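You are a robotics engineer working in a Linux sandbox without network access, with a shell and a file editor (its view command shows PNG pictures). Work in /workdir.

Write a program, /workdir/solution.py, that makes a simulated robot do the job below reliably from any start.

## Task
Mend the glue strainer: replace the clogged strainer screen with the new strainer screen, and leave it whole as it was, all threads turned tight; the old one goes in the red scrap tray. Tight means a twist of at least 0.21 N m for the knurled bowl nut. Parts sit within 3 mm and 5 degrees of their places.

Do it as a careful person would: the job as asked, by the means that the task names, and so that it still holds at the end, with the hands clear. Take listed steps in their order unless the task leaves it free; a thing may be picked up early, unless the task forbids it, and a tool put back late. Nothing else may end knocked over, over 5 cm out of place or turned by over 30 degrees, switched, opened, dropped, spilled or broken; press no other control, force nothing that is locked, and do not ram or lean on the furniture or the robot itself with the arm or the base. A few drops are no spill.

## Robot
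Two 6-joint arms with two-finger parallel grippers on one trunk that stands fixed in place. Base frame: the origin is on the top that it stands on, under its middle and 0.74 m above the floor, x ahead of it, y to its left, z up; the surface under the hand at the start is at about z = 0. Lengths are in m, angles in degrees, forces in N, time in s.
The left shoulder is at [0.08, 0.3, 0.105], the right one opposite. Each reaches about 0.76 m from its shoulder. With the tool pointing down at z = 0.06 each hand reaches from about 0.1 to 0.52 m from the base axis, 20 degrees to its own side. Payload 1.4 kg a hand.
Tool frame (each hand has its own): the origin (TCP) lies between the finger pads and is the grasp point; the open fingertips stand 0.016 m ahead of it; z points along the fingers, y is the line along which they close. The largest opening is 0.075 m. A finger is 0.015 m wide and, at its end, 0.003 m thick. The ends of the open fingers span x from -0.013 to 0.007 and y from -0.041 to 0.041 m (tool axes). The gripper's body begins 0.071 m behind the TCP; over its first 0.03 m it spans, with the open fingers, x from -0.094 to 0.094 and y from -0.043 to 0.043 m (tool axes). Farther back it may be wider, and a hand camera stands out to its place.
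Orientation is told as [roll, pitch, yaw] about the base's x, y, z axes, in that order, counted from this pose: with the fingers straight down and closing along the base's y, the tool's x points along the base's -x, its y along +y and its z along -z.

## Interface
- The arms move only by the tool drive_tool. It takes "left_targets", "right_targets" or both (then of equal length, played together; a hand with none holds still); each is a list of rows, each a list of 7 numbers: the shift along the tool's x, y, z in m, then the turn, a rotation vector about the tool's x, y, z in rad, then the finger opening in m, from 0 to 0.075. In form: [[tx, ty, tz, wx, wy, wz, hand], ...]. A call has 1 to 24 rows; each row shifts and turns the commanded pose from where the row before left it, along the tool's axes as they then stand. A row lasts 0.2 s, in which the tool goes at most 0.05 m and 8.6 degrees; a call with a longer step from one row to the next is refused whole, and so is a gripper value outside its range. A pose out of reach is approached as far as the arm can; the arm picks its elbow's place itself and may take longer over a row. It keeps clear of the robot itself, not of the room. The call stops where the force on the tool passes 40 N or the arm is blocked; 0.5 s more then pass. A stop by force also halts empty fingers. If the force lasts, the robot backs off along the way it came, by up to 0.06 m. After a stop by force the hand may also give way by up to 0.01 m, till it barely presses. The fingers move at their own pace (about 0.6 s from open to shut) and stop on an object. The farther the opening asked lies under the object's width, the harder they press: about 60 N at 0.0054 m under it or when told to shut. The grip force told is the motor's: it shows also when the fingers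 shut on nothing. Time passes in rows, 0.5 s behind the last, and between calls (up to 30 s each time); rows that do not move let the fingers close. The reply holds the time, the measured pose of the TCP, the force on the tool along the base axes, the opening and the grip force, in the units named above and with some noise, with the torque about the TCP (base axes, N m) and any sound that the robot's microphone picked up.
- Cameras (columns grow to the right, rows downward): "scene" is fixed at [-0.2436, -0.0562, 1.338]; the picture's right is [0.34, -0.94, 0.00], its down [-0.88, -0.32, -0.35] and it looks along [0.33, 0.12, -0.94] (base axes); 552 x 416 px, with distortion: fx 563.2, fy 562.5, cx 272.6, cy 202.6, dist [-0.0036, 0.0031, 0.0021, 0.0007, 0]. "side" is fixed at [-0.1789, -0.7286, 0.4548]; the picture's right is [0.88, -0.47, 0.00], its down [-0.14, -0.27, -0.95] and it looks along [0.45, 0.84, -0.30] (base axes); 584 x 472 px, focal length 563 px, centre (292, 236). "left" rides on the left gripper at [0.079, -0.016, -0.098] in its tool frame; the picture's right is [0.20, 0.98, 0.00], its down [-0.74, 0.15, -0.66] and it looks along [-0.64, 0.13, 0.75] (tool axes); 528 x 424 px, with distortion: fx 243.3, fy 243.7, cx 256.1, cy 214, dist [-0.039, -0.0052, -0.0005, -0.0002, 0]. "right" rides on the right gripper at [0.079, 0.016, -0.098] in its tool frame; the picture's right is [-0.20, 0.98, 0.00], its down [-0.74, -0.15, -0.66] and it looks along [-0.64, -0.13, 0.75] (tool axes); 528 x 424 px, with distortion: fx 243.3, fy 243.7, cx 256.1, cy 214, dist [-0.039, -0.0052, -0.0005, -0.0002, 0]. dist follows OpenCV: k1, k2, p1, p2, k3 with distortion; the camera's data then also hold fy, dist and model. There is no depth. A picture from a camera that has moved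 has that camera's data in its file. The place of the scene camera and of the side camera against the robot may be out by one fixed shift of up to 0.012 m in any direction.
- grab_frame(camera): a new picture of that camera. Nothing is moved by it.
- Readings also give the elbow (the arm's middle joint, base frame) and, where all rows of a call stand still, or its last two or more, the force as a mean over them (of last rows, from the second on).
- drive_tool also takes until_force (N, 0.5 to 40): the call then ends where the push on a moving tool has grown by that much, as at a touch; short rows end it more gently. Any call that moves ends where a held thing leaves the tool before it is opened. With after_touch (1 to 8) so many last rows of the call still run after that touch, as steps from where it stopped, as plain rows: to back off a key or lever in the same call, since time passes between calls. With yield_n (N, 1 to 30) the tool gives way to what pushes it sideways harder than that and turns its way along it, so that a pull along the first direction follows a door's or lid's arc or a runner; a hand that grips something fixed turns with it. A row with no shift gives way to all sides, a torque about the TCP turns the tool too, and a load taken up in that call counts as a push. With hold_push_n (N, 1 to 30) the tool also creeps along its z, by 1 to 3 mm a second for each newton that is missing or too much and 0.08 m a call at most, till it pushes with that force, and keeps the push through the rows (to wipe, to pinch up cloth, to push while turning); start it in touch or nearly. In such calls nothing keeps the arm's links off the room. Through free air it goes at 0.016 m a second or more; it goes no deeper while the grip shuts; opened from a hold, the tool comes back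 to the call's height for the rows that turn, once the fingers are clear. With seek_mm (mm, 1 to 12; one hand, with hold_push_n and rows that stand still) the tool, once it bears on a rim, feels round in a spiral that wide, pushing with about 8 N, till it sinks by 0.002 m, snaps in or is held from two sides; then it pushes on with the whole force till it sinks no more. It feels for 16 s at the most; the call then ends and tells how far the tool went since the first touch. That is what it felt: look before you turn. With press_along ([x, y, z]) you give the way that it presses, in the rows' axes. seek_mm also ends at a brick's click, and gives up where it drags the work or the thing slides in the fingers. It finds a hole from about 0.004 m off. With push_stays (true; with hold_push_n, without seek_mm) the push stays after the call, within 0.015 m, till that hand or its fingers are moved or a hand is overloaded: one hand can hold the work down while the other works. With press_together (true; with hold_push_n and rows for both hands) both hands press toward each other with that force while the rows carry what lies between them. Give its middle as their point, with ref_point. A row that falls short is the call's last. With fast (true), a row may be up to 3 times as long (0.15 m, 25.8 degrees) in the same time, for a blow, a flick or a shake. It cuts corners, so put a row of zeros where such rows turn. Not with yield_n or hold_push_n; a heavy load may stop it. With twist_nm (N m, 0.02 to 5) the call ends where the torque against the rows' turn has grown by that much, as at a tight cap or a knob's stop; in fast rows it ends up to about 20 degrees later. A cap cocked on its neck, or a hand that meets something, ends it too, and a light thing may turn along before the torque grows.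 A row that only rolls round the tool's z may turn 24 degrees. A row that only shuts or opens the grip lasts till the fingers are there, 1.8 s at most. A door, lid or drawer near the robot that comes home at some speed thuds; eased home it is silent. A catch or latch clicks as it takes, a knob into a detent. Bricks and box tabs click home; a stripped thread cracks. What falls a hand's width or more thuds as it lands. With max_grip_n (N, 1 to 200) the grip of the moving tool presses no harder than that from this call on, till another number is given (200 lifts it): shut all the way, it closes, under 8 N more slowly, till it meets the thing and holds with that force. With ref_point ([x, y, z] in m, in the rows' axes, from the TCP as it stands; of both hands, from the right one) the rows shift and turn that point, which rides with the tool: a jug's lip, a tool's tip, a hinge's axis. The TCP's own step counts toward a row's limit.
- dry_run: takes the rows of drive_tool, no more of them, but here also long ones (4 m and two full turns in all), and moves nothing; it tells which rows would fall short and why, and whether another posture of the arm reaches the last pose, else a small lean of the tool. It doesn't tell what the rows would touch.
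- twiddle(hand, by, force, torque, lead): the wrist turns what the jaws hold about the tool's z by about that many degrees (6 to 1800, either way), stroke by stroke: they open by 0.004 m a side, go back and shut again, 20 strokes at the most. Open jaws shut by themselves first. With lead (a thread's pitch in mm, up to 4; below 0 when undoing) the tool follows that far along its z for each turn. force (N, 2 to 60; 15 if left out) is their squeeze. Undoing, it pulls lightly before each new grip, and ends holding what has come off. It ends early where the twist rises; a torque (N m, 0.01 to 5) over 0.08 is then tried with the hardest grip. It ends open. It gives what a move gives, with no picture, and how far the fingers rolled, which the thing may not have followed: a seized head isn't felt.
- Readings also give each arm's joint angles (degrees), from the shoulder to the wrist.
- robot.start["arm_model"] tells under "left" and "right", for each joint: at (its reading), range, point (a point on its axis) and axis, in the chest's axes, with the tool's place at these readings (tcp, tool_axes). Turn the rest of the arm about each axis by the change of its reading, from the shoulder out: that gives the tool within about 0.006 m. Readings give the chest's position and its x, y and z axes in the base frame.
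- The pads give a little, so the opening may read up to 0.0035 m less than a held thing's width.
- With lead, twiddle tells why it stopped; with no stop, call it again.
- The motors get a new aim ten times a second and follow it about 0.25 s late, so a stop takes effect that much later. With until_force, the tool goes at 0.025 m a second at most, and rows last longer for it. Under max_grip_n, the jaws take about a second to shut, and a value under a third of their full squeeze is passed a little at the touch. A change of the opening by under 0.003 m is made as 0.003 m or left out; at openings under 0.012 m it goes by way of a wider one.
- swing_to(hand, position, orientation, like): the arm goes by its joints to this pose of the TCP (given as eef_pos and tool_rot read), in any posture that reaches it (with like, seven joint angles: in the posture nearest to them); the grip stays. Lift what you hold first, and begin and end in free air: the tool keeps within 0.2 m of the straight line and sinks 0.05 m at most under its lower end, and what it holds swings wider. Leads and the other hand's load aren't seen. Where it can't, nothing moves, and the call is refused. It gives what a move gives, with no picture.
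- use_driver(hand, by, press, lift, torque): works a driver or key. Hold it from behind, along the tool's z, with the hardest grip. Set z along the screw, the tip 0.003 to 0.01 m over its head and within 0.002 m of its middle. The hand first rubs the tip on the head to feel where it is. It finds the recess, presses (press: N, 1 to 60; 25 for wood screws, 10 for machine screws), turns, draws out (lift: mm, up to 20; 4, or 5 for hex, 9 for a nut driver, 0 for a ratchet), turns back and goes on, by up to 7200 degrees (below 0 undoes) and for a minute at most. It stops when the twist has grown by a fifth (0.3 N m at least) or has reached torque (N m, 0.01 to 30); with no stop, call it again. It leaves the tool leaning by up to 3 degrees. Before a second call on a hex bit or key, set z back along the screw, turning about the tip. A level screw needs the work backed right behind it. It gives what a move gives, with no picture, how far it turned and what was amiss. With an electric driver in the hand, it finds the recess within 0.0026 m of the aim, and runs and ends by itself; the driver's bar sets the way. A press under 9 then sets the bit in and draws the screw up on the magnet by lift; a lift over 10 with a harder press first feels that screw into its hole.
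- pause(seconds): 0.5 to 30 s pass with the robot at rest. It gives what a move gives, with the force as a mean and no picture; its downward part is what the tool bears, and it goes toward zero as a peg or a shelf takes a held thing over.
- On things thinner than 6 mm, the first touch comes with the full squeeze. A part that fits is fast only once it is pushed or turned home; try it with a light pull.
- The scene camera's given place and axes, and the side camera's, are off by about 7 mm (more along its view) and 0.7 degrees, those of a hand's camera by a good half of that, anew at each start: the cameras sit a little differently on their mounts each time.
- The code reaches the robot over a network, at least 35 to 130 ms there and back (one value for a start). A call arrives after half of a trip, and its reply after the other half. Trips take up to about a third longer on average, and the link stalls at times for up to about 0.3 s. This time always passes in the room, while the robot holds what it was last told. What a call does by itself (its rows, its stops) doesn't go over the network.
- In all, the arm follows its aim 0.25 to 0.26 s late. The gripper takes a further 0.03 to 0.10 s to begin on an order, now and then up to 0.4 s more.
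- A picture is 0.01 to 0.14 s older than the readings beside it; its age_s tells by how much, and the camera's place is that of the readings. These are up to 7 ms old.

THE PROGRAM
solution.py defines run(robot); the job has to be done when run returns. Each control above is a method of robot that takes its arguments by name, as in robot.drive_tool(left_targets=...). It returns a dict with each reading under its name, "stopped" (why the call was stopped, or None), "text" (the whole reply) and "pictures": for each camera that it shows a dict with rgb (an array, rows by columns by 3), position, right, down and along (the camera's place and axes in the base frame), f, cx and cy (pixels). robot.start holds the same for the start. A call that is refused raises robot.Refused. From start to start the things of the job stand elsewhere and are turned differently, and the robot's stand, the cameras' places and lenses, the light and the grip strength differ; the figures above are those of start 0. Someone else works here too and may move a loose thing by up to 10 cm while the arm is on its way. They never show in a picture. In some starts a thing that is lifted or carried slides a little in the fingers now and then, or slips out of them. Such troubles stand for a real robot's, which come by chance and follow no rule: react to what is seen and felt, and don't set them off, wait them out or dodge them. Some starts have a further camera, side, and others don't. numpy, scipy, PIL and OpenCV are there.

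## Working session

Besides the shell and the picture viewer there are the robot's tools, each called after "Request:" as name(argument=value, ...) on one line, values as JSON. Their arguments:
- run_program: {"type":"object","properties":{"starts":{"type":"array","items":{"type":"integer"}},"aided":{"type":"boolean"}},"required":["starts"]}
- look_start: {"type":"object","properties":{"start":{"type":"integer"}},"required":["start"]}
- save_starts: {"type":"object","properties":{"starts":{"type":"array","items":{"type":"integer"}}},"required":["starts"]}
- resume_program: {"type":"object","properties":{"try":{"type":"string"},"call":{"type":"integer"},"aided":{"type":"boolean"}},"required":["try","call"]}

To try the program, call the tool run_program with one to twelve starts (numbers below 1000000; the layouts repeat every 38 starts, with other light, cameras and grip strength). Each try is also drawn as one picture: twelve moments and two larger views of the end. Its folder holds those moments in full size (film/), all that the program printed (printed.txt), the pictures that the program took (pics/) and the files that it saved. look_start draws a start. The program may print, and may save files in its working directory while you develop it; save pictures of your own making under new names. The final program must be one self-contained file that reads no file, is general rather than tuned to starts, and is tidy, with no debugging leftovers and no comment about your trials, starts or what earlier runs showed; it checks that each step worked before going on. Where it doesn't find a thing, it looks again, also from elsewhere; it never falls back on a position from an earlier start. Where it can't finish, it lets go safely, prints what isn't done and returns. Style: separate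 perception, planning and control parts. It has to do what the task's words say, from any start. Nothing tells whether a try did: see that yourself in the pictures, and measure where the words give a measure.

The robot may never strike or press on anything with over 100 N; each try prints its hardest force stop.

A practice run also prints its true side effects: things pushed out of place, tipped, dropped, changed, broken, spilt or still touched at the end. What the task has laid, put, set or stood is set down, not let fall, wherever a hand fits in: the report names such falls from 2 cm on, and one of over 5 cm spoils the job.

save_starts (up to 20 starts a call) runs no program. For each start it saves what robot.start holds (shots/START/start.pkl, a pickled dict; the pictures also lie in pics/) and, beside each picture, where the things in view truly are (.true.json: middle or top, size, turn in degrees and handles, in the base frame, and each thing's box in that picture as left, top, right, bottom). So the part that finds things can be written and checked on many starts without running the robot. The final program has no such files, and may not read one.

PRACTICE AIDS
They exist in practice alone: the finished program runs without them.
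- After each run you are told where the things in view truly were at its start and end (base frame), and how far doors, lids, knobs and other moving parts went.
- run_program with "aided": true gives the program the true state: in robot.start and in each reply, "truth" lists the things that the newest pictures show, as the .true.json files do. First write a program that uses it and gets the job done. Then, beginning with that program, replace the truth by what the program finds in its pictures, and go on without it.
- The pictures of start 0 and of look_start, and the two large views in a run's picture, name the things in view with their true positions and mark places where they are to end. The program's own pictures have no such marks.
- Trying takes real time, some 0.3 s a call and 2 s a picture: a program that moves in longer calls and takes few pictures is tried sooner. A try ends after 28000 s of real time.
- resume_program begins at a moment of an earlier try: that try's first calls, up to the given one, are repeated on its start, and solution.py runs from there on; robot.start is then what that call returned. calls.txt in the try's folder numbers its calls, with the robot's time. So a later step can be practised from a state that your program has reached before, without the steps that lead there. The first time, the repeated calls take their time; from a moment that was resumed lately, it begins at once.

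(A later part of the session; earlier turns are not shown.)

```bash
cd /workdir && cat src/00_head.py src/21_things.py src/30_planning.py
```

```text
"""Replace the clogged screen of the glue strainer and close the strainer again.

The file has five parts: geometry (poses, arms, the things of the job), perception
(finding those things in pictures), planning (grips and free paths), control (moving
one arm) and the task, which uses the others step by step.
Lengths are in m and angles in rad. A pose is a 4 x 4 matrix in the base frame.
"""
import copy
from contextlib import suppress
from dataclasses import dataclass, replace
from functools import partial

import cv2
import numpy as np
from scipy import ndimage
from scipy.sparse.csgraph import dijkstra
from scipy.spatial.transform import Rotation

MM = 0.001
DEG = np.pi / 180
UP = np.array([0.0, 0.0, 1.0])
SIDES = ("left", "right")


class Trouble(Exception):
    """A step did not work out."""


# ---- what the things look like

BOWL_TINGE = 0.04       # how much more "glassy" the bowl's wall makes what is behind it


@dataclass
class Looks:
    """How to know a thing in a picture."""
    outline: object         # gives the Outline for an eye in the thing's frame
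    colour: object          # tells for a view and poses how well the colours agree, up to about 1
    middle: np.ndarray      # a point that has to be in sight
    faint: float = 0.0      # how much its faint edges have to make up for a weak colour


def eyes_in(frames, view):
    return carry(inverse(frames), view.eye()[None])[..., 0, :]


def spots(*rows):
    """A colour test from rows of (colour, points that have it, weight). Points out of sight count little."""
    def test(view, frames):
        total = 0
        for colour, points, weight in rows:
            pixels = view.pixels(carry(frames, points))
            in_sight = np.maximum(view.at(view.open, pixels).mean(-1), 0.5)
            total = total + weight * view.at(view.map(colour), pixels).mean(-1) / in_sight
        return total
    return test


def ring(radius, height, count=8):
    return arc(radius, height, 0.0, np.pi, count, "any").points


def frame_of_points(half_x, half_y, height):
    """Points round a level rectangle."""
    return box_outline(UP, half_x, half_y, height, height, 5, "any").points


def part_outline(part, eye, count=36):
    """A part's silhouette, the rim and the hole of the end that shows, and what is seen through the bowl."""
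    shape, radius = part.shape(), part.radius
    eye = carry(inverse(shape), eye[..., None, :])[..., 0, :]
    (middle, half), above, below = facing(eye, radius), eye[..., 2] > part.height, eye[..., 2] < 0
    pieces = [drum_outline(eye, radius, part.hub, part.height, count, part.tint, "any" if part.is_clear() else None)]
    for rim, end, shows in ((part.height, part.height, above), (part.hub, 0, below)):
        if shows.any():
            pieces.append(arc(radius, rim, middle, half, count // 2, "any", 0.5 * shows * (half > 0.3)))
        if shows.any() and (end or not part.is_clear()):
            pieces.append(arc(part.hole, end, middle, np.pi, int(count * part.hole / radius) + 2,
                              "dark" if part.tint in ("brass", "any") else "any", shows))
    if part.hub and below.any():
        pieces.append(arc(HUB_RADIUS, 0, middle, np.pi, count // 4, "any", 0.5 * below))
    if part.is_clear():
        pieces += [arc(radius - BOWL_WALL, 0, middle, np.pi, count, "any", 0.5),
                   arc(radius, part.height - BOWL_TOP, middle, half, count // 2, "any", 0.5 * (half > 0.3))]
    return Outline.join(pieces).moved(shape)


def part_colour(part, view, frames):
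    """How well the colours just inside and outside a part's silhouette suit it."""
    frames = frames @ part.shape()
    eyes = eyes_in(frames, view)
    rim = drum_outline(eyes, part.radius, part.hub, part.height, 12, "any")
    centre = view.pixels(carry(frames, np.outer([part.hub + part.height], UP) / 2))
    spokes = view.pixels(carry(frames, rim.points)) - centre
    inner, outer = centre + 0.75 * spokes, centre + 1.3 * spokes
    weight = rim.weight[..., 0] * view.at(view.open, inner)

    def at(colour, pixels):
        return view.at(view.map(colour), pixels)

    def step(colour):
        return (at(colour, inner) - at(colour, outer)) * view.at(view.open, outer)

    def mean(values):
        return (values * weight).sum(-1) / np.maximum(weight.sum(-1), 0.6 * rim.weight.sum((-2, -1)))

    if part.is_clear():
        tinged = np.clip(2 - 2 * np.abs(step("glassy") / BOWL_TINGE - 1), -0.3, 1)
        gleams = np.where(rim.points[..., 2] == part.height, 0.8 * ramp(step("level"), 0, 0.1), -1)
        return 0.65 * mean(np.maximum(tinged, gleams))
    if part.tint == "any":
        tinted = -mean(at("coloured", inner))
    else:
        tinted = mean(at(part.tint, inner) - 0.7 * at(part.tint, outer))
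    if part.tint in ("red", "blue"):
        return tinted
    end = np.multiply.outer(part.height * (eyes[..., 2] > 0), UP)[..., None, :]
    hole, wall = (at("level", view.pixels(carry(frames, ring(radius, 0) + end))).mean(-1)
                  for radius in (part.hole / 2, part.hole + 2 * MM))
    dark_hole = ramp(wall - hole, 0.1, 0.9) * (np.abs(eyes[..., 2] - part.height / 2) > part.height / 2)
    if part.tint == "brass":
        return 0.75 * tinted + 0.35 * dark_hole
    lighter = mean(np.clip(step("level") / 0.15, -1, 1))
    return tinted + 0.7 * np.maximum(dark_hole, lighter * part.lies())


def part_looks(part):
    return Looks(partial(part_outline, part), partial(part_colour, part), part.top() * UP, 0.6 * part.is_clear())


def foot_outline(eye):
    """The strainer's blue plate, the block on it and the two brass fittings."""
    pieces = [box_outline(eye, 44 * MM, 58.3 * MM, 0, 8.4 * MM, 24, "blue"),
              box_outline(eye, 33.6 * MM, 35.9 * MM, 8.4 * MM, 39.9 * MM, 12, "not blue")]
    radius, end = 6.2 * MM, 69.2 * MM
    for side in (-1, 1):
        frame = pose(24.2 * MM * UP, turn([-side * np.pi / 2, 0, 0]))
        local = carry(inverse(frame), eye[..., None, :])[..., 0, :]
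        rim = facing(local, radius)[0] + np.pi * (local[..., 2] > end)
        pieces += [flanks(local, radius, 48 * MM, end, 6, "brass").moved(frame),
                   arc(radius, end, rim, 1.0, 4, "brass").moved(frame)]
    return pieces


def seated_outline(part, eye):
    """A part on the stud, in the strainer's frame."""
    return part_outline(part, eye - part.seat * UP).moved(pose(part.seat * UP))


def strainer_outline(eye, stack):
    """The strainer with the given parts on its stud."""
    plate, block, *fittings = foot_outline(eye)
    _, body, pipes, *above = STRAINER.body
    above += [part.body[0].moved(pose(part.seat * UP)) for part in stack]
    pieces = [plate.behind([body, pipes] + above, eye), block.behind([pipes] + above, eye)]
    pieces += [piece.behind([body] + above, eye) for piece in fittings]
    for x, y in ((1, 1), (1, -1), (-1, 1), (-1, -1)):
        at = np.array([x * 34.9, y * 49.9, 0]) * MM
        bolt = drum_outline(eye - at, 4.3 * MM, 8.4 * MM, 10 * MM, 6, "not blue").moved(pose(at))
        pieces.append(bolt.behind([body, pipes] + above, eye))
    names, far = [part.name for part in stack], facing(eye, STUD_RADIUS)[0] + np.pi
    if "nut" in names:
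        pieces.append(seated_outline(stack[-1], eye))
    else:
        foot = max([0.056] + [part.seat + part.height + 0.003 for part in stack])
        if foot < 0.120:
            pieces.append(flanks(eye, 3.6 * MM, foot, 0.124, int((0.124 - foot) / 0.004), "any"))
        pieces += [flanks(eye, 3.85 * MM, max(foot, 0.130), 0.143, 6, "any"),
                   arc(2.6 * MM, STUD_TOP, far, 1.0, 6, "any")]
    if "bowl" not in names:
        pieces.append(arc(28.5 * MM, 47.4 * MM, far, 1.3, 16, "dark", 0.5).behind(above[1:], eye))
    return Outline.join(pieces)


def strainer_looks():
    """The whole strainer from afar."""
    def outline(eye):
        return Outline.join(foot_outline(eye)[:1] + [drum_outline(eye, 16 * MM, 0.138, 0.151, 18, "brass")])

    fittings = np.array([(0, y, 0.028) for y in (-0.064, -0.052, 0.052, 0.064)])
    return Looks(outline, spots(("blue", frame_of_points(0.040, 0.053, 0.008), 1.5),
                                ("blue", frame_of_points(0.056, 0.070, 0), -1), ("brass", fittings, 0.5),
                                ("brass", ring(0.010, 0.151), 0.5), ("coloured", ring(0.022, 0.060), -0.3)),
                 0.04 * UP)


def tray_looks():
    half_x, half_y = TRAY_HALF
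    inside = np.vstack([frame_of_points(half_x - 0.005, half_y - 0.005, TRAY_HEIGHT),
                        frame_of_points(half_x / 2, half_y / 2, TRAY_HEIGHT / 2)])
    return Looks(lambda eye: box_outline(eye, half_x, half_y, 0, TRAY_HEIGHT, 12, "red"),
                 spots(("red", inside, 1), ("red", frame_of_points(half_x + 0.018, half_y + 0.018, 0.015), -1)),
                 TRAY_HEIGHT * UP)


def leaflet_looks():
    """The board's edges and the coloured drawings on it."""
    def on_board(*places):
        spread = [(0, y + dy, z + dz) for y, z in places for dy, dz in ((-8, 0), (8, 0), (0, -5), (0, 5))]
        return carry(LEAFLET_BOARD, np.array(spread) * MM)

    corners = np.array([(0, y * LEAFLET_HALF_WIDTH, z * LEAFLET_LENGTH) for y, z in ((1, 0), (-1, 0), (-1, 1), (1, 1))])
    edges = Outline.join([segment(a, b, unit(corners.mean(0) - (a + b) / 2), 20, "light")
                          for a, b in zip(corners, np.roll(corners, 1, 0))]).moved(LEAFLET_BOARD)
    blue = on_board((-53, 214), (-88, 263), (-128, 90), (-189, 90), (-128, 49), (-189, 49), (-60, 28), (140, 158))
    blank = on_board(*[(y, z) for y in (190, 85, -10, -115) for z in (60, 225)], (-100, 290), (-170, 290))
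    colour = spots(("blue", blue, 1), ("red", on_board((150, 78), (116, 127)), 0.5),
                   ("brass", on_board((49, 78), (13, 128)), 0.5), ("coloured", blank, -0.3))
    return Looks(lambda eye: edges, colour, LEAFLET_BOARD[:3, 2] * LEAFLET_LENGTH / 3)


def looks_of(thing):
    if isinstance(thing, Part):
        return part_looks(thing)
    return {STRAINER: strainer_looks, TRAY: tray_looks, LEAFLET: leaflet_looks}[thing]()


def robot_feet_outline(eye, chains):
    """The plates on which the arms stand, and the foot of the mast."""
    plates = [box_outline(eye - [*chain.base, 0], 0.035, 0.100, 0, 0.002, 24, "dark").moved(pose((*chain.base, 0)))
              for chain in chains]
    return Outline.join(plates + [drum_outline(eye, 0.05, 0, 0.045, 30, "any")])


# The outlines of the right hand's fingers as its camera sees them, each from the outer edge of
# its root over the tip to the inner edge, in mm from the finger's face. The left hand mirrors them.
FINGER_EDGES = {-1: [(5.0, -23.8, -63.7), (7.7, -20.9, -49.9), (7.5, -6.1, -14.0), (7.3, -1.7, 13.0),
                     (4.8, -0.5, 15.8), (-6.3, 0.0, 14.5), (-53.8, -2.9, -36.3)],
                1: [(6.0, 24.4, -61.7), (6.2, 24.4, -53.8), (6.9, 6.5, -12.7), (7.5, 1.5, 12.9),
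                    (4.7, -0.1, 16.1), (-8.3, -0.7, 12.7), (-61.3, 2.8, -46.5)]}


def finger_corners(side, opening):
    mirror = [1, -1 if side == "left" else 1, 1]
    return [(np.array(edge) * MM + [0, sign * opening / 2, 0]) * mirror for sign, edge in FINGER_EDGES.items()]


def fingers_outline(side, opening):
    pieces = []
    for corners in finger_corners(side, opening):
        middle = corners[[1, 2, 5, 6]].mean(0)
        pieces += [segment(a, b, unit(middle - (a + b) / 2), count, "dark")
                   for a, b, count in zip(corners, corners[1:], (3, 12, 8, 2, 3, 14))]
    return Outline.join(pieces)


# ======================================================================================
# Planning
# ======================================================================================

GRIP_POINT = np.array([0, 0, 0.011])    # the place in the tool frame that goes on a part's axis
JOINT_MARGIN, STRETCHED = 2.5 * DEG, 20 * DEG     # the latter is an angle of the elbow
FLOOR, MARGIN = 0.06, 0.03      # on its way, a hand keeps the margin to things and to a floor over the top
ENOUGH, AMPLE = 3 * MM, 20 * MM     # room to work in
PITCHES = np.arange(-50, 51, 5) * DEG
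PUT_PITCHES = {STANDING: (-10 * DEG, 55 * DEG), LYING: (-38 * DEG, 38 * DEG)}
RIGHTING_PITCH = -40 * DEG
MOST_TIPPING = 17 * DEG     # a part let go this far from a way of resting falls into it
HEADINGS = np.arange(-130, 131, 10) * DEG       # from the way in which the arm reaches out


def tool_axes(heading, pitch):
    """Fingers down, leaning by `pitch` toward `heading` and closing level across it."""
    heading, pitch = np.broadcast_arrays(heading, pitch)
    return turn(heading[..., None] * UP) @ turn(pitch[..., None] * [0, -1, 0]) @ FINGERS_DOWN


def grip_of(part, pitch):
    """The pose of a part's frame in the tool frame when it is gripped with this lean."""
    axes = tool_axes(0.0, pitch)
    if part.lies():
        point = carry(part.shape(), np.outer([part.reach + 8.5 * MM], UP))[0]
    else:
        point = (part.reach + (FINGER_TIP - GRIP_POINT[2]) * np.cos(pitch) + 7 * MM * abs(np.sin(pitch))) * UP
    return inverse(pose(point - axes @ GRIP_POINT, axes))


def pitch_of(in_hand):
    """The hand's lean when it holds a part's frame level."""
    return np.arctan2(in_hand[2, 0], -in_hand[2, 2])


def sees_stud(pitch, slack=1 * DEG):
    """Whether the hand's camera sees the stud below it when the hand leans so."""
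    return -slack < pitch < 35 * DEG + slack


def tip_height(in_hand):
    """How high the fingertips are in a held part's frame."""
    return carry(inverse(in_hand), np.outer([FINGER_TIP], UP))[0, 2]


def is_firm(part, in_hand):
    """Whether a held part has not slid far toward the fingertips."""
    slid = tip_height(in_hand) - tip_height(grip_of(part, pitch_of(in_hand)))
    return slid < (part.height - part.reach) / 2


def retilted(part, in_hand, tilt):
    """The pose of a held part's frame in the tool frame, if the part is to be put down with another tilt."""
    return in_hand @ part.shape() @ inverse(part.tilted(tilt).shape())


def put_tilts(part, in_hand, spares):
    """The tilts with which the hand can let go of its part so that it comes to rest, the nearest to standing first.

    The hand leans less than it could by each of the spares.
    """
    for rest in (STANDING, LYING, -LYING):
        pitch, (low, high) = pitch_of(retilted(part, in_hand, rest)), PUT_PITCHES[abs(rest)]
        shorts = pitch - np.clip(pitch, low + spares, high - spares)
        yield from rest + shorts[np.abs(shorts) < MOST_TIPPING]


def resting_tilt(tilt):
    return round(tilt / LYING) * LYING


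def ways_to_grip(part, frame, bearing):
    """The headings from which a part can be gripped, each with the tilt that it has as seen that way."""
    if not part.lies():
        return [(part.tilt, bearing + HEADINGS)]
    ends = yaw_of(frame) + np.array([0, np.pi])
    return [(part.tilt, ends[:1 if part.one_way else 2]), (-part.tilt, ends[1 if part.one_way else 0:])]


def tool_for(place, heading, in_hand):
    """Tool poses that hold a part with its frame at `place`."""
    return level_pose(place[..., 0], place[..., 1], heading, place[..., 2]) @ inverse(in_hand)


class Space:
    """Where one arm is free to be, with a given opening and load, among given solids."""

    def __init__(self, model, solids, opening, load=np.empty((0, 4))):
        self.model, self.chain, self.solids = model, model.body, solids
        own = hand_spheres(model.side, opening)
        self.hand, self.bulk = np.vstack([own, load]), np.flatnonzero(own[:, 2] < -15 * MM)
        self.radii = np.r_[self.hand[:, 3], 0.045, 0.042, 0.045, 0.045, 0.045, 0.055]

    def slack(self, q):
        """How far the joints are from their ends."""
        read = self.model.read_joints(np.nan_to_num(q))
        return np.minimum(read - self.chain.low, self.chain.high - read).min(-1) - JOINT_MARGIN

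    def solve(self, tools, seed=None):
        """Joint angles for true tool poses; NaN where a joint would be near its end."""
        q = self.chain.solve(tools, seed)
        q[self.slack(q) < 0] = np.nan
        return q

    def gaps(self, q):
        """Clearance of postures (n, 6) to the floor, the arm itself and each solid: (n, 2 + solids)."""
        tool, points, _ = self.chain.skeleton(q)
        elbow, wrist = points[:, 2], points[:, 3]
        arm = [points[:, 4], wrist] + [elbow + (wrist - elbow) * u + 0.025 * UP for u in (0.75, 0.5, 0.25)]
        centres = np.concatenate([carry(tool, self.hand[:, :3]), np.stack(arm + [elbow], 1)], 1)
        hand, own = centres[:, :len(self.hand)], []
        for start, end, radius in [(points[:, 0] * [1, 1, 0], points[:, 0], 0.048),
                                   (points[:, 0], points[:, 1], 0.048), (points[:, 1], elbow, 0.038)]:
            span, offsets = (end - start)[:, None], hand - start[:, None]
            along = np.clip((offsets * span).sum(-1) / (span ** 2).sum(-1), 0, 1)
            own.append(np.linalg.norm(offsets - along[..., None] * span, axis=-1) - radius - self.hand[:, 3])
        columns = [(centres[..., 2] - self.radii).min(1) - FLOOR, np.min(own, (0, 2))]
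        columns += [(solid.distance(centres) - self.radii).min(1) for solid in self.solids]
        return np.stack(columns, 1)

    def room(self, tools):
        """The least room along each run of tool poses (..., m, 4, 4), with the fingers free to touch the top.

        Room to the arm itself counts half, joints near their ends as little room, a pose out of reach as -1.
        """
        q = self.solve(tools).reshape((-1,) + tools.shape[-3:-2] + (6,))
        reachable = np.isfinite(q).all((1, 2))
        result = np.full(len(q), -1.0)
        if reachable.any():
            q, bulk = q[reachable].reshape(-1, 6), self.hand[self.bulk]
            over_top = (carry(self.chain.forward(q), bulk[:, :3])[..., 2] - bulk[:, 3]).min(1)
            gaps = self.gaps(q)
            gaps = [gaps[:, 1] / 2, gaps[:, 2:].min(1), 2 * over_top,
                    ENOUGH + 0.2 * self.slack(q), ENOUGH + 0.05 * (q[:, 2] - STRETCHED)]
            result[reachable] = np.min(gaps, 0).reshape(reachable.sum(), -1).min(1)
        return result.reshape(tools.shape[:-3])

    def is_free(self, start, end, margin):
        """Whether the straight way between two postures keeps the margin, or what its ends keep."""
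        u = np.linspace(0, 1, int(np.abs(end - start).max() / (2 * DEG)) + 3)[:, None]
        gaps = self.gaps(start + (end - start) * u)
        first, last = np.minimum(gaps[0], margin), np.minimum(gaps[-1], margin)
        needed = np.minimum(first + (margin - first) * u, last + (margin - last) * (1 - u))
        return bool((gaps >= needed - 1.5 * MM).all())

    def stations(self, start, end, margin, count, random):
        """Free postures above and between two postures, to travel by."""
        u = random.choice([0.0, 1.0, 0.25, 0.5, 0.75], (count, 1), p=[0.3, 0.3, 0.1, 0.2, 0.1])
        steps = random.normal(size=(count, 6)) * [0.08, 0.08, 0.08, 0.1, 0.1, 0.6]
        steps[:, 2] = np.abs(steps[:, 2])
        steps *= random.uniform(0.2, 1.2, (count, 1))
        q = start + (end - start) * u
        tools = nudge(self.chain.forward(q), steps)
        outward = np.cross(unit(place_of(tools) - [*self.chain.base, 0]), UP)
        tools = nudge(tools, np.c_[np.zeros((count, 3)), outward * steps[:, 2:3] * 3])
        q = self.solve(tools, q)
        q = q[np.isfinite(q).all(1)]
        return q[self.gaps(q).min(1) >= margin] if len(q) else q

    def search(self, nodes, margin, neighbours):
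        """The shortest free way from nodes[0] to nodes[1] over the others, or None."""
        lengths = np.linalg.norm((nodes[:, None] - nodes) * [1.2, 1, 1, 0.7, 0.7, 0.4], axis=-1)
        near = lengths.argsort(1).argsort(1) <= neighbours
        lengths = np.where(near | near.T, lengths + 0.05, 0)
        checked = set()
        for _ in range(400):
            cost, before = dijkstra(lengths, indices=1, return_predecessors=True)
            if np.isinf(cost[0]):
                return None
            path = [0]
            while path[-1] != 1:
                path.append(before[path[-1]])
            for a, b in set(zip(path, path[1:])) - checked:
                if self.is_free(nodes[a], nodes[b], margin):
                    checked.add((a, b))
                else:
                    lengths[a, b] = lengths[b, a] = 0
            if checked.issuperset(zip(path, path[1:])):
                return nodes[path]
        return None

    def route(self, start, end, margin):
        """Postures that lead from start to end with the margin kept, or None."""
        if self.is_free(start, end, margin):
            return np.array([start, end])
        random = np.random.default_rng(0)
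        for count, neighbours in ((200, 20), (800, 12), (1500, 30)):
            stations = self.stations(start, end, margin, count, random)
            path = self.search(np.vstack([start, end, stations]), margin, neighbours)
            if path is not None:
                return self.search(np.vstack([start, end, path[1:-1]]), margin, len(path))
        return None


def opening_for(part, play=10 * MM):
    return min(2 * (part.radius + play), FULL_OPENING)


def hover_height(on_stud):
    """The height of a held part's frame before it goes down, or after it has come up."""
    return STUD_TOP + 12 * MM if on_stud else FLOOR + MARGIN


def clear_height(part, in_hand):
    """How far the open hand rises from its grip on a part till it is clear of the part and the floor."""
    return max(FLOOR + MARGIN, part.top() + 0.025) - tip_height(in_hand)


def upright_runs(places, headings, in_hand, top):
    """Tool poses (..., 3) that take a held part from places straight up to the height `top`."""
    rises = np.multiply.outer(top - places[..., 2], [0, 0.35, 1])
    return tool_for(places[..., None, :] + rises[..., None] * UP, headings[..., None], in_hand)


def best_headings(space, places, in_hand, top, headings, askew=np.eye(4), most=np.inf):
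    """For each place (n, 3), that of its headings (n, m) with most room to work there, and that room."""
    runs = upright_runs(places[:, None], headings, in_hand, top)
    room = space.room(runs if np.allclose(askew, np.eye(4)) else np.concatenate([runs, askew @ runs], -3))
    room, turned = np.minimum(room, most), wrap(headings - space.chain.bearing(places)[:, None])
    merit = np.minimum(room, MARGIN) - 0.2 * np.clip(room, ENOUGH, AMPLE) * turned ** 2
    best = np.arange(len(places)), merit.argmax(1)
    return headings[best], room[best]


def righting_room(space, places, part, headings):
    """The room to take a part, laid down at places (n, 3) with headings (n, m), so that it can be stood up."""
    runs = upright_runs(places[:, None], headings + np.pi * (part.tilt < 0),
                        grip_of(part.tilted(LYING), RIGHTING_PITCH), hover_height(False))
    return Space(space.model, space.solids, opening_for(part)).room(runs)


def parking_place(space, places, part, in_hand, goal, next_foot):
    """Where a held part can wait: (place, heading), clear of all else and handy for the arm that takes it on.

    A part that lies is put across the way in which the arm reaches out: then the hand can lean to either end.
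    """
    away, onward = (np.linalg.norm(places[:, :2] - foot, axis=1) for foot in (space.chain.base, next_foot))
    gaps = np.min([solid.distance(places + height * UP) for solid in space.solids for height in (0.01, 0.06)], 0)
    gaps -= np.hypot(part.radius, part.height / 2 * part.lies())
    wanted_gap = 0.07 if part.tilt == STANDING else 0.12
    merit = (np.minimum(gaps, wanted_gap) - 0.08 * np.linalg.norm(places - goal, axis=1)
             - np.maximum(onward - 0.39, 0) - 0.4 * np.maximum(0.26 - np.minimum(onward, away), 0))
    merit[(away < 0.19) | (away > 0.43) | (gaps < 0.015) | (places[:, 0] < 0.1)] = -np.inf
    order = np.argsort(-merit)[:np.isfinite(merit).sum()]
    turns = np.array([-100, -80, 80, 100]) * DEG if part.lies() else HEADINGS[1::3]
    for some in np.array_split(order, len(order) // 200 + 1) if len(order) else []:
        headings = space.chain.bearing(places[some])[:, None] + turns
        most = np.maximum(righting_room(space, places[some], part, headings), 3 * ENOUGH) if part.lies() else np.inf
        headings, room = best_headings(space, places[some], in_hand, hover_height(False), headings, most=most)
        best = (merit[some] + 3 * np.minimum(room, MARGIN)).argmax()
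        if room[best] > 2 * ENOUGH:
            return places[some[best]], headings[best]
    return None


def stroke_headings(space, stud, nut, in_hand, middle):
    """The range of headings round `middle` in which the hand can turn the nut."""
    angles = middle + np.arange(-36, 37) * 5 * DEG
    runs = upright_runs(stud + nut.seat * UP, angles, in_hand, nut.seat + THREAD_PITCH * THREAD_TURNS + 4 * MM)
    q = space.solve(runs)
    free = np.isfinite(q).all((1, 2)) & (space.gaps(np.nan_to_num(q[:, 0]))[:, 1:].min(1) > 15 * MM)
    low, high = (int(np.argmin(np.r_[side, False])) for side in (free[35::-1], free[37:]))
    while low + high > 36:
        low, high = (low - 1, high) if low > high else (low, high - 1)
    return angles[36 - low], angles[36 + high]


def viewpoints(space, points, margin, hiders=(), count=6000):
    """Postures in which the hand's camera has the points clear of the fingers, and the first one not hidden."""
    random = np.random.default_rng(0)
    places = np.c_[points[0, :2] + random.normal(0, 0.07, (count, 2)), random.uniform(0.11, 0.27, count)]
    headings = space.chain.bearing(places) + random.uniform(-100, 100, count) * DEG
    tools = pose(places, tool_axes(headings, random.uniform(0, 35, count) * DEG))
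    cameras = tools @ space.model.true_mount()
    local = carry(inverse(cameras), points)
    right, down = local[..., 0] / local[..., 2], local[..., 1] / local[..., 2]
    framed = ((local[..., 2] > 0) & (np.abs(right) < 0.6) & (down > -0.72) & (down < -0.1)).all(1)
    chosen = [i for i in np.flatnonzero(framed)[:1000] if not blocked(place_of(cameras[i]), points[0], hiders)]
    q = space.solve(tools[chosen]) if chosen else np.empty((0, 6))
    q = q[np.isfinite(q).all(1)]
    gaps = space.gaps(q) if len(q) else np.empty((0, 3))
    return q[(gaps[:, :2].min(1) > MARGIN) & (gaps[:, 2:].min(1) > margin)]


def resting_posture(space):
    """A posture high up and out to the arm's own side."""
    bearings = np.arange(30, 91, 10) * DEG * np.sign(space.chain.base[1])
    places = np.c_[space.chain.base + 0.24 * np.c_[np.cos(bearings), np.sin(bearings)], 0 * bearings + 0.18]
    q = space.chain.solve(pose(places, tool_axes(bearings, 20 * DEG)))
    room = np.minimum(space.gaps(q)[:, 2:].min(1), 0.09)
    return q[(room - 0.01 * np.abs(np.abs(bearings) - 60 * DEG)).argmax()]
```

```bash
cd /workdir && cat src/23_finding.py src/40_control.py
```

```text
# ---- finding things

@dataclass
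class Sighting:
    thing: object       # tilted as it was seen, if it is a part
    frame: np.ndarray
    colour: float       # how well the colours agree, up to about 1
    in_sight: float     # share of the outline that could be seen
    matched: float      # share of that which lies on an edge
    faint: float = 0.0  # what faint edges add

    def merit(self):
        return self.colour + self.matched * np.sqrt(self.in_sight) + self.faint

    def rests_like(self, other):
        """Whether two sightings of a part have its axis the same way."""
        if self.frame is None or other.frame is None:
            return False
        one, two = ((each.frame @ each.thing.shape())[:3, 2] for each in (self, other))
        return (one @ two if self.thing.one_way else abs(one @ two)) > 0.8


def agreed(rounds):
    """Of the last picture's sightings of a part, the one whose way of resting has most merit in all pictures."""
    def support(sighting):
        return sum(other.merit() for sightings in rounds for other in sightings if other.rests_like(sighting))
    return max(rounds[-1], key=support)


def grid(x_range, y_range, pitch, yaws=(0.0,)):
    """Upright poses on the top."""
    axes = np.arange(*x_range, pitch), np.arange(*y_range, pitch), yaws
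    return level_pose(*(values.ravel() for values in np.meshgrid(*axes)))


def grid_round(frame, reach, pitch, yaws=(0.0,)):
    x, y, _ = place_of(frame)
    reach = (np.ceil(reach / pitch) * pitch) * np.array([-1, 1.001])
    return grid(x + reach, y + reach, pitch, yaw_of(frame) + np.asarray(yaws))


def batched(score, frames, size=2000):
    return np.concatenate([score(some) for some in np.array_split(frames, len(frames) // size + 1)])


def edge_merits(view, looks, blur, frames):
    return likeness(view, looks.outline(eyes_in(frames, view)).moved(frames), blur)


def peaks(frames, merit, count, marks, apart):
    """The poses with most merit that put the marks some way apart."""
    marks, best = carry(frames, marks), []
    while len(best) < count and np.isfinite(merit.max()):
        best.append(merit.argmax())
        merit = np.where(np.linalg.norm(marks - marks[best[-1]], axis=-1).max(1) < apart, -np.inf, merit)
    return frames[best]


def best_frames(view, looks, frames, count):
    """The poses, some way apart, at which a thing best fits the picture."""
    colours = batched(partial(looks.colour, view), frames, 5000)
    chosen = np.argsort(-colours)[:6000 if len(frames) > 20000 else None]
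    merit = colours[chosen] + batched(partial(edge_merits, view, looks, 1.5), frames[chosen])
    return peaks(frames[chosen], merit, count, np.zeros((1, 3)), 5 * MM)


def in_view(view, thing, frames, hiders):
    middles = carry(frames, looks_of(thing).middle[None])[..., 0, :]
    return view.shows(middles) & ~blocked(view.eye(), middles, hiders)


def sight(view, thing, frames, hiders=(), count=3):
    """The best Sighting of a thing at about one of the poses."""
    looks, lean = looks_of(thing), 0.3 * DEG + view.height_doubt / 0.2
    spread = [5 * MM, 5 * MM, 0.5 * MM + view.height_doubt, lean, lean, 5 * DEG]
    frames = frames[in_view(view, thing, frames, hiders)]
    sightings = [Sighting(thing, None, 0, 0, 0)]
    for frame in best_frames(view, looks, frames, count) if len(frames) else []:
        fit = fit_outline(view, looks.outline, frame, spread, (5, 3, 2, 2)[not view.height_doubt:], hiders)
        sightings.append(Sighting(thing, fit.frame, looks.colour(view, fit.frame), fit.in_sight, fit.matched,
                                  looks.faint * edge_merits(view, looks, 1.0, fit.frame)))
    best = max(sightings, key=Sighting.merit)
    LOG('sight', thing=thing.name, n=len(frames), best=best)
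    return best


def sight_in_hand(view, part, expected, grip_point):
    """The Sighting of a held part, which may have slid and tipped between the fingers. All in the tool frame."""
    looks, about_grip = looks_of(part), pose(grip_point)
    ends = carry(part.shape(), np.outer([0, part.height], UP))
    lever = np.eye(6)
    lever[:3, 3:] = np.cross(np.eye(3), place_of(expected) - grip_point).T
    spread = lever @ np.diag(np.square([1.5 * MM, 0.4 * MM, 1.2 * MM, 0.7 * DEG, 1.5 * DEG, 0.1 * DEG])) @ lever.T

    def surprise(frames):
        moved = np.linalg.norm(carry(frames, ends) - carry(expected, ends), axis=-1).max(-1)
        return 0.12 * ramp(moved, 1 * MM, 6 * MM) + 1.5 * moved

    fits = [fit_outline(view, looks.outline, expected, spread, (5, 3, 2, 2))]
    depth = part.top() - carry(inverse(expected), grip_point[None])[0, 2]
    slides = pose(np.mgrid[-6:6.1:1, 0:1, -depth / MM - 8:8.1:1].reshape(3, -1).T * MM)
    tips = about_grip @ pose(axes=turn(np.outer(np.arange(-21, 22, 3) * DEG, [0, 1, 0]))) @ inverse(about_grip)
    frames = (tips[:, None] @ fits[0].frame @ slides).reshape(-1, 4, 4)
    merit = batched(partial(edge_merits, view, looks, 1.0), frames) - surprise(frames)
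    fits += [fit_outline(view, looks.outline, frame, spread, (2, 2, 2))
             for frame in peaks(frames, merit, 6, ends, 1.5 * MM)]
    fit = max(fits, key=lambda fit: fit.matched - surprise(fit.frame))
    return Sighting(part, fit.frame, looks.colour(view, fit.frame), fit.in_sight, fit.matched)


def hanging_poses(bowl):
    """How the bowl may hang askew, its rim against the screen and the stud in its hole or beside that."""
    depth = bowl.height - BOWL_TOP
    rests = [(0, bowl.seat + depth + lift) for lift in (3 * MM, 6 * MM)]
    rests += [(aside, STUD_TOP) for aside in np.arange(5, 21, 1.5) * MM]
    return [pose(height * UP, turn([0, np.arcsin((aside + BOWL_PLAY) / depth), 0])) @ pose((aside, 0, -depth))
            for aside, height in rests]


def perched_poses(part, below):
    """How a flat part may be cocked on the stud's tip, or lie beside the stud on the parts below it."""
    cocked = [pose((STUD_TOP + lift * MM) * UP, turn([0, lean * DEG, 0])) @ pose((aside * MM, 0, -part.height / 2))
              for lean in range(20, 46, 5) for lift in (-2, 0, 2) for aside in (0, 3)]
    return cocked + [pose((aside, 0, other.seat + other.height)) for other in below
                     for aside in np.arange(STUD_RADIUS + part.radius, other.radius, 1.5 * MM)]


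def stud_poses(part, below):
    """The poses, from the strainer, in which a part may sit on the stud or be caught there."""
    upright = pose(np.outer(np.arange(part.seat, part.entry + 3 * MM, MM), UP))
    caught = hanging_poses(part) if part.is_clear() else perched_poses(part, below) if part.is_flat() else []
    ways = level_pose(0.0, 0.0, np.arange(0, 360, 6) * DEG)
    return np.concatenate([upright] + [ways @ frame @ inverse(ways) for frame in caught])


def camera_error(view, chains, hiders):
    """The motion that puts a fixed camera right, from where it shows the robot's own feet."""
    eye = pose(view.eye())
    outline = robot_feet_outline(view.eye(), chains).behind(hiders, view.eye()).moved(inverse(eye))
    turns = np.mgrid[-3:3:0.1, -3:3:0.1, 0:1].reshape(3, -1).T * DEG @ view.frame[:3, :3].T
    frames = eye @ pose(axes=turn(turns))
    merit = likeness(view, outline.moved(frames), 1.5) - 0.02 * (np.linalg.norm(turns, axis=1) / DEG) ** 2
    fit = fit_outline(view, lambda _: outline, frames[merit.argmax()], [8 * MM] * 3 + [0.5 * DEG] * 3, (4, 3, 2))
    return eye @ inverse(fit.frame) if fit.matched > 0.5 and fit.in_sight > 0.2 else np.eye(4)


HAND_RANGE = 0.45       # how far a hand's camera can tell the parts


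class Scene:
    """Where the things of the job are, as far as is known."""
    # where to search for a thing: range of x, range of y, step, turns
    SEARCH = {LEAFLET: ((0.16, 0.52), (-0.4, 0.4), 0.008, np.arange(-39, 40, 3) * DEG),
              STRAINER: ((0.04, 0.36), (-0.3, 0.3), 0.005, np.arange(-18, 19, 6) * DEG),
              TRAY: ((-0.02, 0.44), (-0.52, 0.52), 0.008, np.arange(0, 180, 10) * DEG)}
    SHOVE = 0.115       # how far someone else may have moved a thing

    def __init__(self):
        self.stack, self.new_screen = strainer_parts()      # the stack is what sits on the stud
        self.unseated = {}      # the poses of parts on the stud that may not be down on their seats
        self.frames = {}        # of all else that stands somewhere
        self.obstacles = []     # solids where something was felt that was not seen
        self.fallen = {}        # parts that may rest any way up, with the sightings from each picture so far

    def frame(self, thing):
        if thing in self.stack:
            return self.unseated.get(thing, raised(self.frames[STRAINER], thing.seat))
        return self.frames[thing]

    def askew(self, thing):
        """The motion from sitting upright and centred to how a thing sits, if the stud goes through it."""
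        frame, strainer = self.frame(thing), self.frames[STRAINER]
        if thing not in self.unseated or apart(frame, strainer) > thing.radius:
            return np.eye(4)
        return frame @ inverse(raised(strainer, frame[2, 3]))

    def solids(self, without=()):
        things = list(self.frames) + (self.stack if STRAINER in self.frames and STRAINER not in without else [])
        return MAST + self.obstacles + [solid.moved(self.frame(thing)) for thing in things if thing not in without
                                        for solid in thing.body]

    def unsafe(self):
        """Solids to keep clear of as long as a part is lost."""
        return [ROUND_STUD.moved(self.frames[STRAINER])] if set(self.fallen) - set(self.frames) else []

    def remove(self, thing):
        self.frames.pop(thing, None)
        self.unseated.pop(thing, None)
        if thing in self.stack:
            self.stack.remove(thing)

    def doubt(self, part):
        self.fallen[part] = []

    def lose(self, part):
        self.remove(part)
        self.doubt(part)

    def knows(self, thing):
        return (thing in self.stack or thing in self.frames) and thing not in self.fallen

    def bench(self, border=0.0):
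        """The range of x and of y in which the top lies."""
        return place_of(self.frames[STRAINER])[:2, None] + BENCH + [border, -border]

    def over_tray(self, frames):
        local = place_of(inverse(self.frames[TRAY]) @ frames)
        return (np.abs(local[..., :2]) < TRAY_HALF).all(-1)

    def in_tray(self, part):
        return self.knows(part) and self.knows(TRAY) and bool(self.over_tray(self.frame(part)))

    def bare_places(self):
        """Places well inside the top's edges and outside the tray."""
        frames = grid(*self.bench(0.1), 0.015)
        return place_of(frames[~self.over_tray(frames)])

    def guesses(self, thing):
        """The ways in which a thing may rest."""
        if thing not in self.fallen:
            return [thing]
        return [thing.tilted(tilt) for tilt in (STANDING, LYING, FLIPPED, -LYING)[:4 if thing.one_way else 2]]

    def search_area(self, thing):
        if not isinstance(thing, Part):
            return self.SEARCH[thing]
        steps = (0.006, np.arange(0, 180, 15) * DEG) if thing.lies() else (0.004, [0.0])
        return *self.bench(), *steps

    def free(self, view, thing, frames):
        """Those of the poses at which nothing else stands."""
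        if thing is LEAFLET:
            return frames
        gaps = [solid.distance(place_of(frames) + 12 * MM * UP) for solid in self.solids([thing]) + view.robot]
        return frames[np.min(gaps, 0) > (4 * MM if isinstance(thing, Part) else 0.03)]

    def hiders(self, view, thing):
        return self.solids([thing]) + view.robot if isinstance(thing, Part) else []

    def hides(self, view, thing):
        """Whether a picture cannot show a thing where it is taken to be."""
        return not in_view(view, thing, self.frames[thing], self.hiders(view, thing))

    def sightings(self, view, thing, frames_for, count=3):
        """The best Sighting for each way in which the thing may rest, the best of all first."""
        hiders = self.hiders(view, thing)
        return sorted((sight(view, guess, frames_for(guess), hiders, count) for guess in self.guesses(thing)),
                      key=Sighting.merit, reverse=True)

    def sightings_anywhere(self, view, thing):
        def frames_for(guess):
            frames = grid(*self.search_area(guess))
            if view.height_doubt and isinstance(thing, Part):
                frames = frames[np.linalg.norm(place_of(frames) - view.eye(), axis=1) < HAND_RANGE]
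            return self.free(view, thing, frames)

        return self.sightings(view, thing, frames_for, 5)

    def believe(self, thing, sighting, merit):
        if sighting.merit() < merit:
            return False
        x, y, z = place_of(sighting.frame)
        self.frames[thing] = level_pose(x, y, yaw_of(sighting.frame), np.clip(z, -4 * MM, 7 * MM))
        if thing in self.fallen:
            thing.tilt = sighting.thing.tilt
        return True

    def search(self, views, thing):
        """Look for a thing all over the top. Returns whether one of the pictures shows it."""
        best = max((self.sightings_anywhere(view, thing)[0] for view in views), key=Sighting.merit)
        return self.believe(thing, best, 1.25 if isinstance(thing, Part) else 0.85)

    def track(self, view, thing):
        """Look for a thing where it was, and else where someone may have put it. Returns whether it shows."""
        was = self.frames[thing]

        def near(guess):
            yaws = np.arange(-4, 5, 4) * DEG
            if isinstance(guess, Part):
                yaws = 2 * yaws if guess.lies() and thing.lies() else self.search_area(guess)[3]
            frames = grid_round(was, 12 * MM, 2 * MM, yaws)
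            return np.concatenate([raised(frames, height * view.height_doubt) for height in (-1.5, 0, 1.5)])

        def far(guess):
            return self.free(view, thing, grid_round(was, self.SHOVE, *self.search_area(guess)[2:]))

        sightings = self.sightings(view, thing, near)
        if sightings[0].merit() < 1.1:
            elsewhere = self.sightings(view, thing, far)
            if elsewhere[0].merit() > max(1.25, sightings[0].merit() + 0.3):
                sightings = elsewhere
        if thing in self.fallen and sightings[0].merit() > 1.0:
            if apart(sightings[0].frame, was) > 15 * MM:
                self.doubt(thing)
            self.fallen[thing].append(sightings)
            return self.believe(thing, agreed(self.fallen[thing]), 0.5)
        return thing not in self.fallen and self.believe(thing, sightings[0], 0.8)

    def pin_strainer(self, view):
        """Fix the strainer's pose from all that a fixed camera shows of it."""
        fit = fit_outline(view, lambda eye: strainer_outline(eye, self.stack), self.frames[STRAINER],
                          [5 * MM, 5 * MM, 0.5 * MM, 0.3 * DEG, 0.3 * DEG, 3 * DEG], (2, 2, 2), view.robot)
        frame = fit.frame if fit.matched > 0.5 else self.frames[STRAINER]
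        self.frames[STRAINER] = level_pose(*frame[:2, 3], yaw_of(frame))

    def pose_on_stud(self, views, part):
        """How a part sits or hangs on the stud above the others, or None if the pictures do not show it there."""
        strainer, part = self.frames[STRAINER], part.tilted(STANDING)
        looks, hiders = looks_of(part), [solid.moved(strainer) for solid in STRAINER.body if solid is not STUD]
        frames = strainer @ stud_poses(part, self.stack)
        merit = sum(edge_merits(view, looks, 1.5, frames) + np.minimum(looks.colour(view, frames), 0.15)
                    for view in views)
        best = frames[merit.argmax()]
        sightings = [sight(view, part, best[None], hiders) for view in views]
        LOG('onstud', part=part.name, xyz=np.r_[(place_of(best @ pose(part.height / 2 * UP)) - place_of(strainer)) / MM, best[:2, 2] / DEG], merit=merit.max() / len(views), fits=[f'{s.matched:.2f}/{s.colour:.2f}' for s in sightings])
        return best if any(each.matched > 0.55 and each.colour > -0.1 for each in sightings) else None
# ======================================================================================
# Control
# ======================================================================================

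ROWS_PER_CALL = 24
MOST_LEAD = np.repeat([8 * MM, 2.5 * DEG], 3)      # a tool that lags by more is held back by something


class Arm:
    """Moves one arm. Poses given and returned are true ones, as far as its model knows."""

    def __init__(self, robot, side):
        self.robot, self.side, self.model = robot, side, ArmModel(robot.start, side)
        self.chain = self.model.chain
        self.take_reading(robot.start)
        self.aim = self.chain.forward(self.read)    # the commanded pose, as the motors see it
        self.lead = np.zeros(6)                     # the nudge by which the command has to lead here
        self.jaws = FULL_OPENING                    # the commanded opening
        self.load, self.in_hand = None, None        # the held part and its pose in the tool frame
        self.at_rest = self.read                    # its posture while the other arm works

    def value(self, name):
        return np.array(self.reading[f"{self.side}_{name}"])

    def opening(self):
        return float(self.value("opening"))

    def take_reading(self, reading):
        self.reading, self.read = reading, np.array(reading[f"{self.side}_joint angles"])[Chain.JOINTS] * DEG
        axes = Rotation.from_euler("xyz", self.value("tool_rot"), degrees=True).as_matrix()
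        self.take_pose(pose(self.value("eef_pos"), axes @ FINGERS_DOWN))

    def wake(self, reading):
        """Take over an arm that was left to itself, and has sunk a little."""
        self.take_reading(reading)
        self.aim = self.chain.forward(self.read)

    def take_pose(self, read_pose):
        q = self.chain.solve(read_pose, self.read)
        self.read = q if np.isfinite(q).all() else self.read

    def joints(self):
        return self.model.true_joints(self.read)

    def tool(self):
        return self.model.body.forward(self.joints())

    def load_frame(self):
        return self.tool() @ self.in_hand

    def holds(self, part):
        return abs(self.opening() - 2 * part.radius) < 4.5 * MM

    def aims_for(self, tools):
        """What the motors have to read for the tool to be truly at these poses."""
        q = self.model.body.solve(tools, self.joints())
        if not np.isfinite(q).all():
            raise Trouble("a pose is out of reach")
        return self.chain.forward(self.model.read_joints(q))

    def rows_to(self, aims):
        """Rows, none too long, that lead through the aims; with each, where it ends once it is rounded."""
        here = self.aim
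        for aim in aims:
            whole = step_between(here, aim)
            count = int(max(np.linalg.norm(whole[:3]) / 0.045, np.linalg.norm(whole[3:]) / (8.4 * DEG))) + 1
            for goal in nudge(here, np.outer(np.arange(1, count + 1) / count, whole)):
                change = inverse(here) @ goal
                step = np.round(np.r_[place_of(change), turn_vector(change[:3, :3])], 4)
                here = here @ pose(step[:3], turn(step[3:]))
                yield [*step.tolist(), self.jaws], here

    def send(self, aims, **options):
        """Send the motors through the aims. Returns why they did not go all the way, or None."""
        rows, ends = zip(*self.rows_to(aims))
        for first in range(0, len(rows), ROWS_PER_CALL):
            call = slice(first, first + ROWS_PER_CALL)
            try:
                self.take_reading(self.robot.drive_tool(**{f"{self.side}_targets": list(rows[call])}, **options))
            except self.robot.Refused as refusal:
                return str(refusal)
            hindrance = self.reading["stopped"] or next((key for key in self.reading if "out of reach" in key), None)
            self.aim = ends[call][-1]
            if hindrance:
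                self.aim, self.lead = self.chain.forward(self.read), np.zeros(6)
                return hindrance
        return None

    def drive(self, aims, **options):
        hindrance = self.send(aims, **options)
        if hindrance:
            raise Trouble(f"the {self.side} arm was held up: {hindrance}")

    def follow(self, postures):
        """Travel through free air along a route of joint angles."""
        fine = np.vstack([np.linspace(a, b, 60) for a, b in zip(postures, postures[1:])])
        aims = self.chain.forward(self.model.read_joints(fine))
        steps = step_between(aims[:-1], aims[1:])
        rows = np.max([np.linalg.norm(steps[:, :3], axis=1) / 0.025,
                       np.linalg.norm(steps[:, 3:], axis=1) / (6 * DEG),
                       np.abs(np.diff(fine, axis=0)).max(1) / (7 * DEG)], 0)
        clock = np.r_[0, np.cumsum(rows)]
        ticks = np.r_[np.linspace(0, clock[-1], int(clock[-1]) + 2)[1:], clock[-1]]
        q = np.stack([np.interp(ticks, clock, angles) for angles in fine.T], 1)
        self.lead = np.zeros(6)
        self.drive(self.chain.forward(self.model.read_joints(q)))

    def slide(self, tool, pace=0.012):
        """Go straight to a pose, by at most `pace` a row."""
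        step = step_between(self.aim, nudge(self.aims_for(tool), self.lead))
        count = int(max(np.linalg.norm(step[:3]) / pace, np.linalg.norm(step[3:]) / (6 * DEG))) + 1
        self.drive(nudge(self.aim, np.outer(np.r_[1:count + 1, count] / count, step)))

    def close_in(self, tool, pace=0.006):
        """Slide to a pose, making up for how far the soft joints now lag."""
        self.lead = np.clip(step_between(self.chain.forward(self.read), self.aim), -MOST_LEAD, MOST_LEAD)
        self.slide(tool, pace)

    def sweep(self, tools, **options):
        """Go through poses, one a row. Returns why the arm stopped early, or None."""
        return self.send(nudge(self.aims_for(tools), self.lead), **options)

    def settle(self, tool, within=0.8 * MM, tries=3):
        for _ in range(tries):
            miss = step_between(self.tool(), tool)
            if np.linalg.norm(miss[:3]) < within and np.linalg.norm(miss[3:]) < 0.6 * DEG:
                return
            self.close_in(tool)

    def twist(self, angle):
        """Turn the command about the upright. Returns the torque that the hand then feels about it."""
        self.drive([nudge(self.aim, [0, 0, 0, 0, 0, angle])] * 3)
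        return self.value("torque")[2]

    def set_jaws(self, opening, force=None):
        self.jaws = round(float(min(opening, FULL_OPENING)), 4)
        self.drive([self.aim], **({"max_grip_n": force} if force else {}))


class Cameras:
    """Takes pictures and says truly from where."""

    def __init__(self, robot, arms):
        self.robot, self.arms, self.errors = robot, arms, {}
        self.fixed_names = [name for name in ("scene", "side") if name in robot.start["pictures"]]

    def robot_solids(self, viewer=None):
        return [solid for arm in self.arms
                for solid in arm_capsules(arm.model.body, arm.joints(), arm is not viewer) + [foot_plate(arm.chain)]]

    def fixed(self, name, picture=None):
        """A fixed camera's picture, without the arms."""
        view = View(picture or self.robot.grab_frame(camera=name)["pictures"][name])
        arms = [arm_capsules(arm.model.body, arm.joints()) for arm in self.arms]
        if name not in self.errors:
            self.errors[name] = camera_error(view, [arm.chain for arm in self.arms], sum(arms, MAST[1:]))
        view.frame, view.robot = self.errors[name] @ view.given, self.robot_solids()
        for _, *links in arms:
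            for link in links:
                view.leave_out(replace(link, pad=0.7 * link.pad).corners())
        return view

    def bare(self, arm):
        view = View(self.robot.grab_frame(camera=arm.side)["pictures"][arm.side])
        arm.take_pose(view.given @ inverse(arm.model.mount))
        return view

    def hand(self, arm):
        """A hand's picture, without the fingers."""
        view = self.bare(arm)
        view.frame = arm.model.true_mount()
        for corners in finger_corners(arm.side, arm.opening()):
            view.leave_out(corners[[2, 3, 4, 5, 6]])
            view.leave_out(corners[[0, 1, 2, 6]])
        view.frame, view.height_doubt, view.robot = arm.model.camera(arm.read), 2.5 * MM, self.robot_solids(arm)
        return view
```

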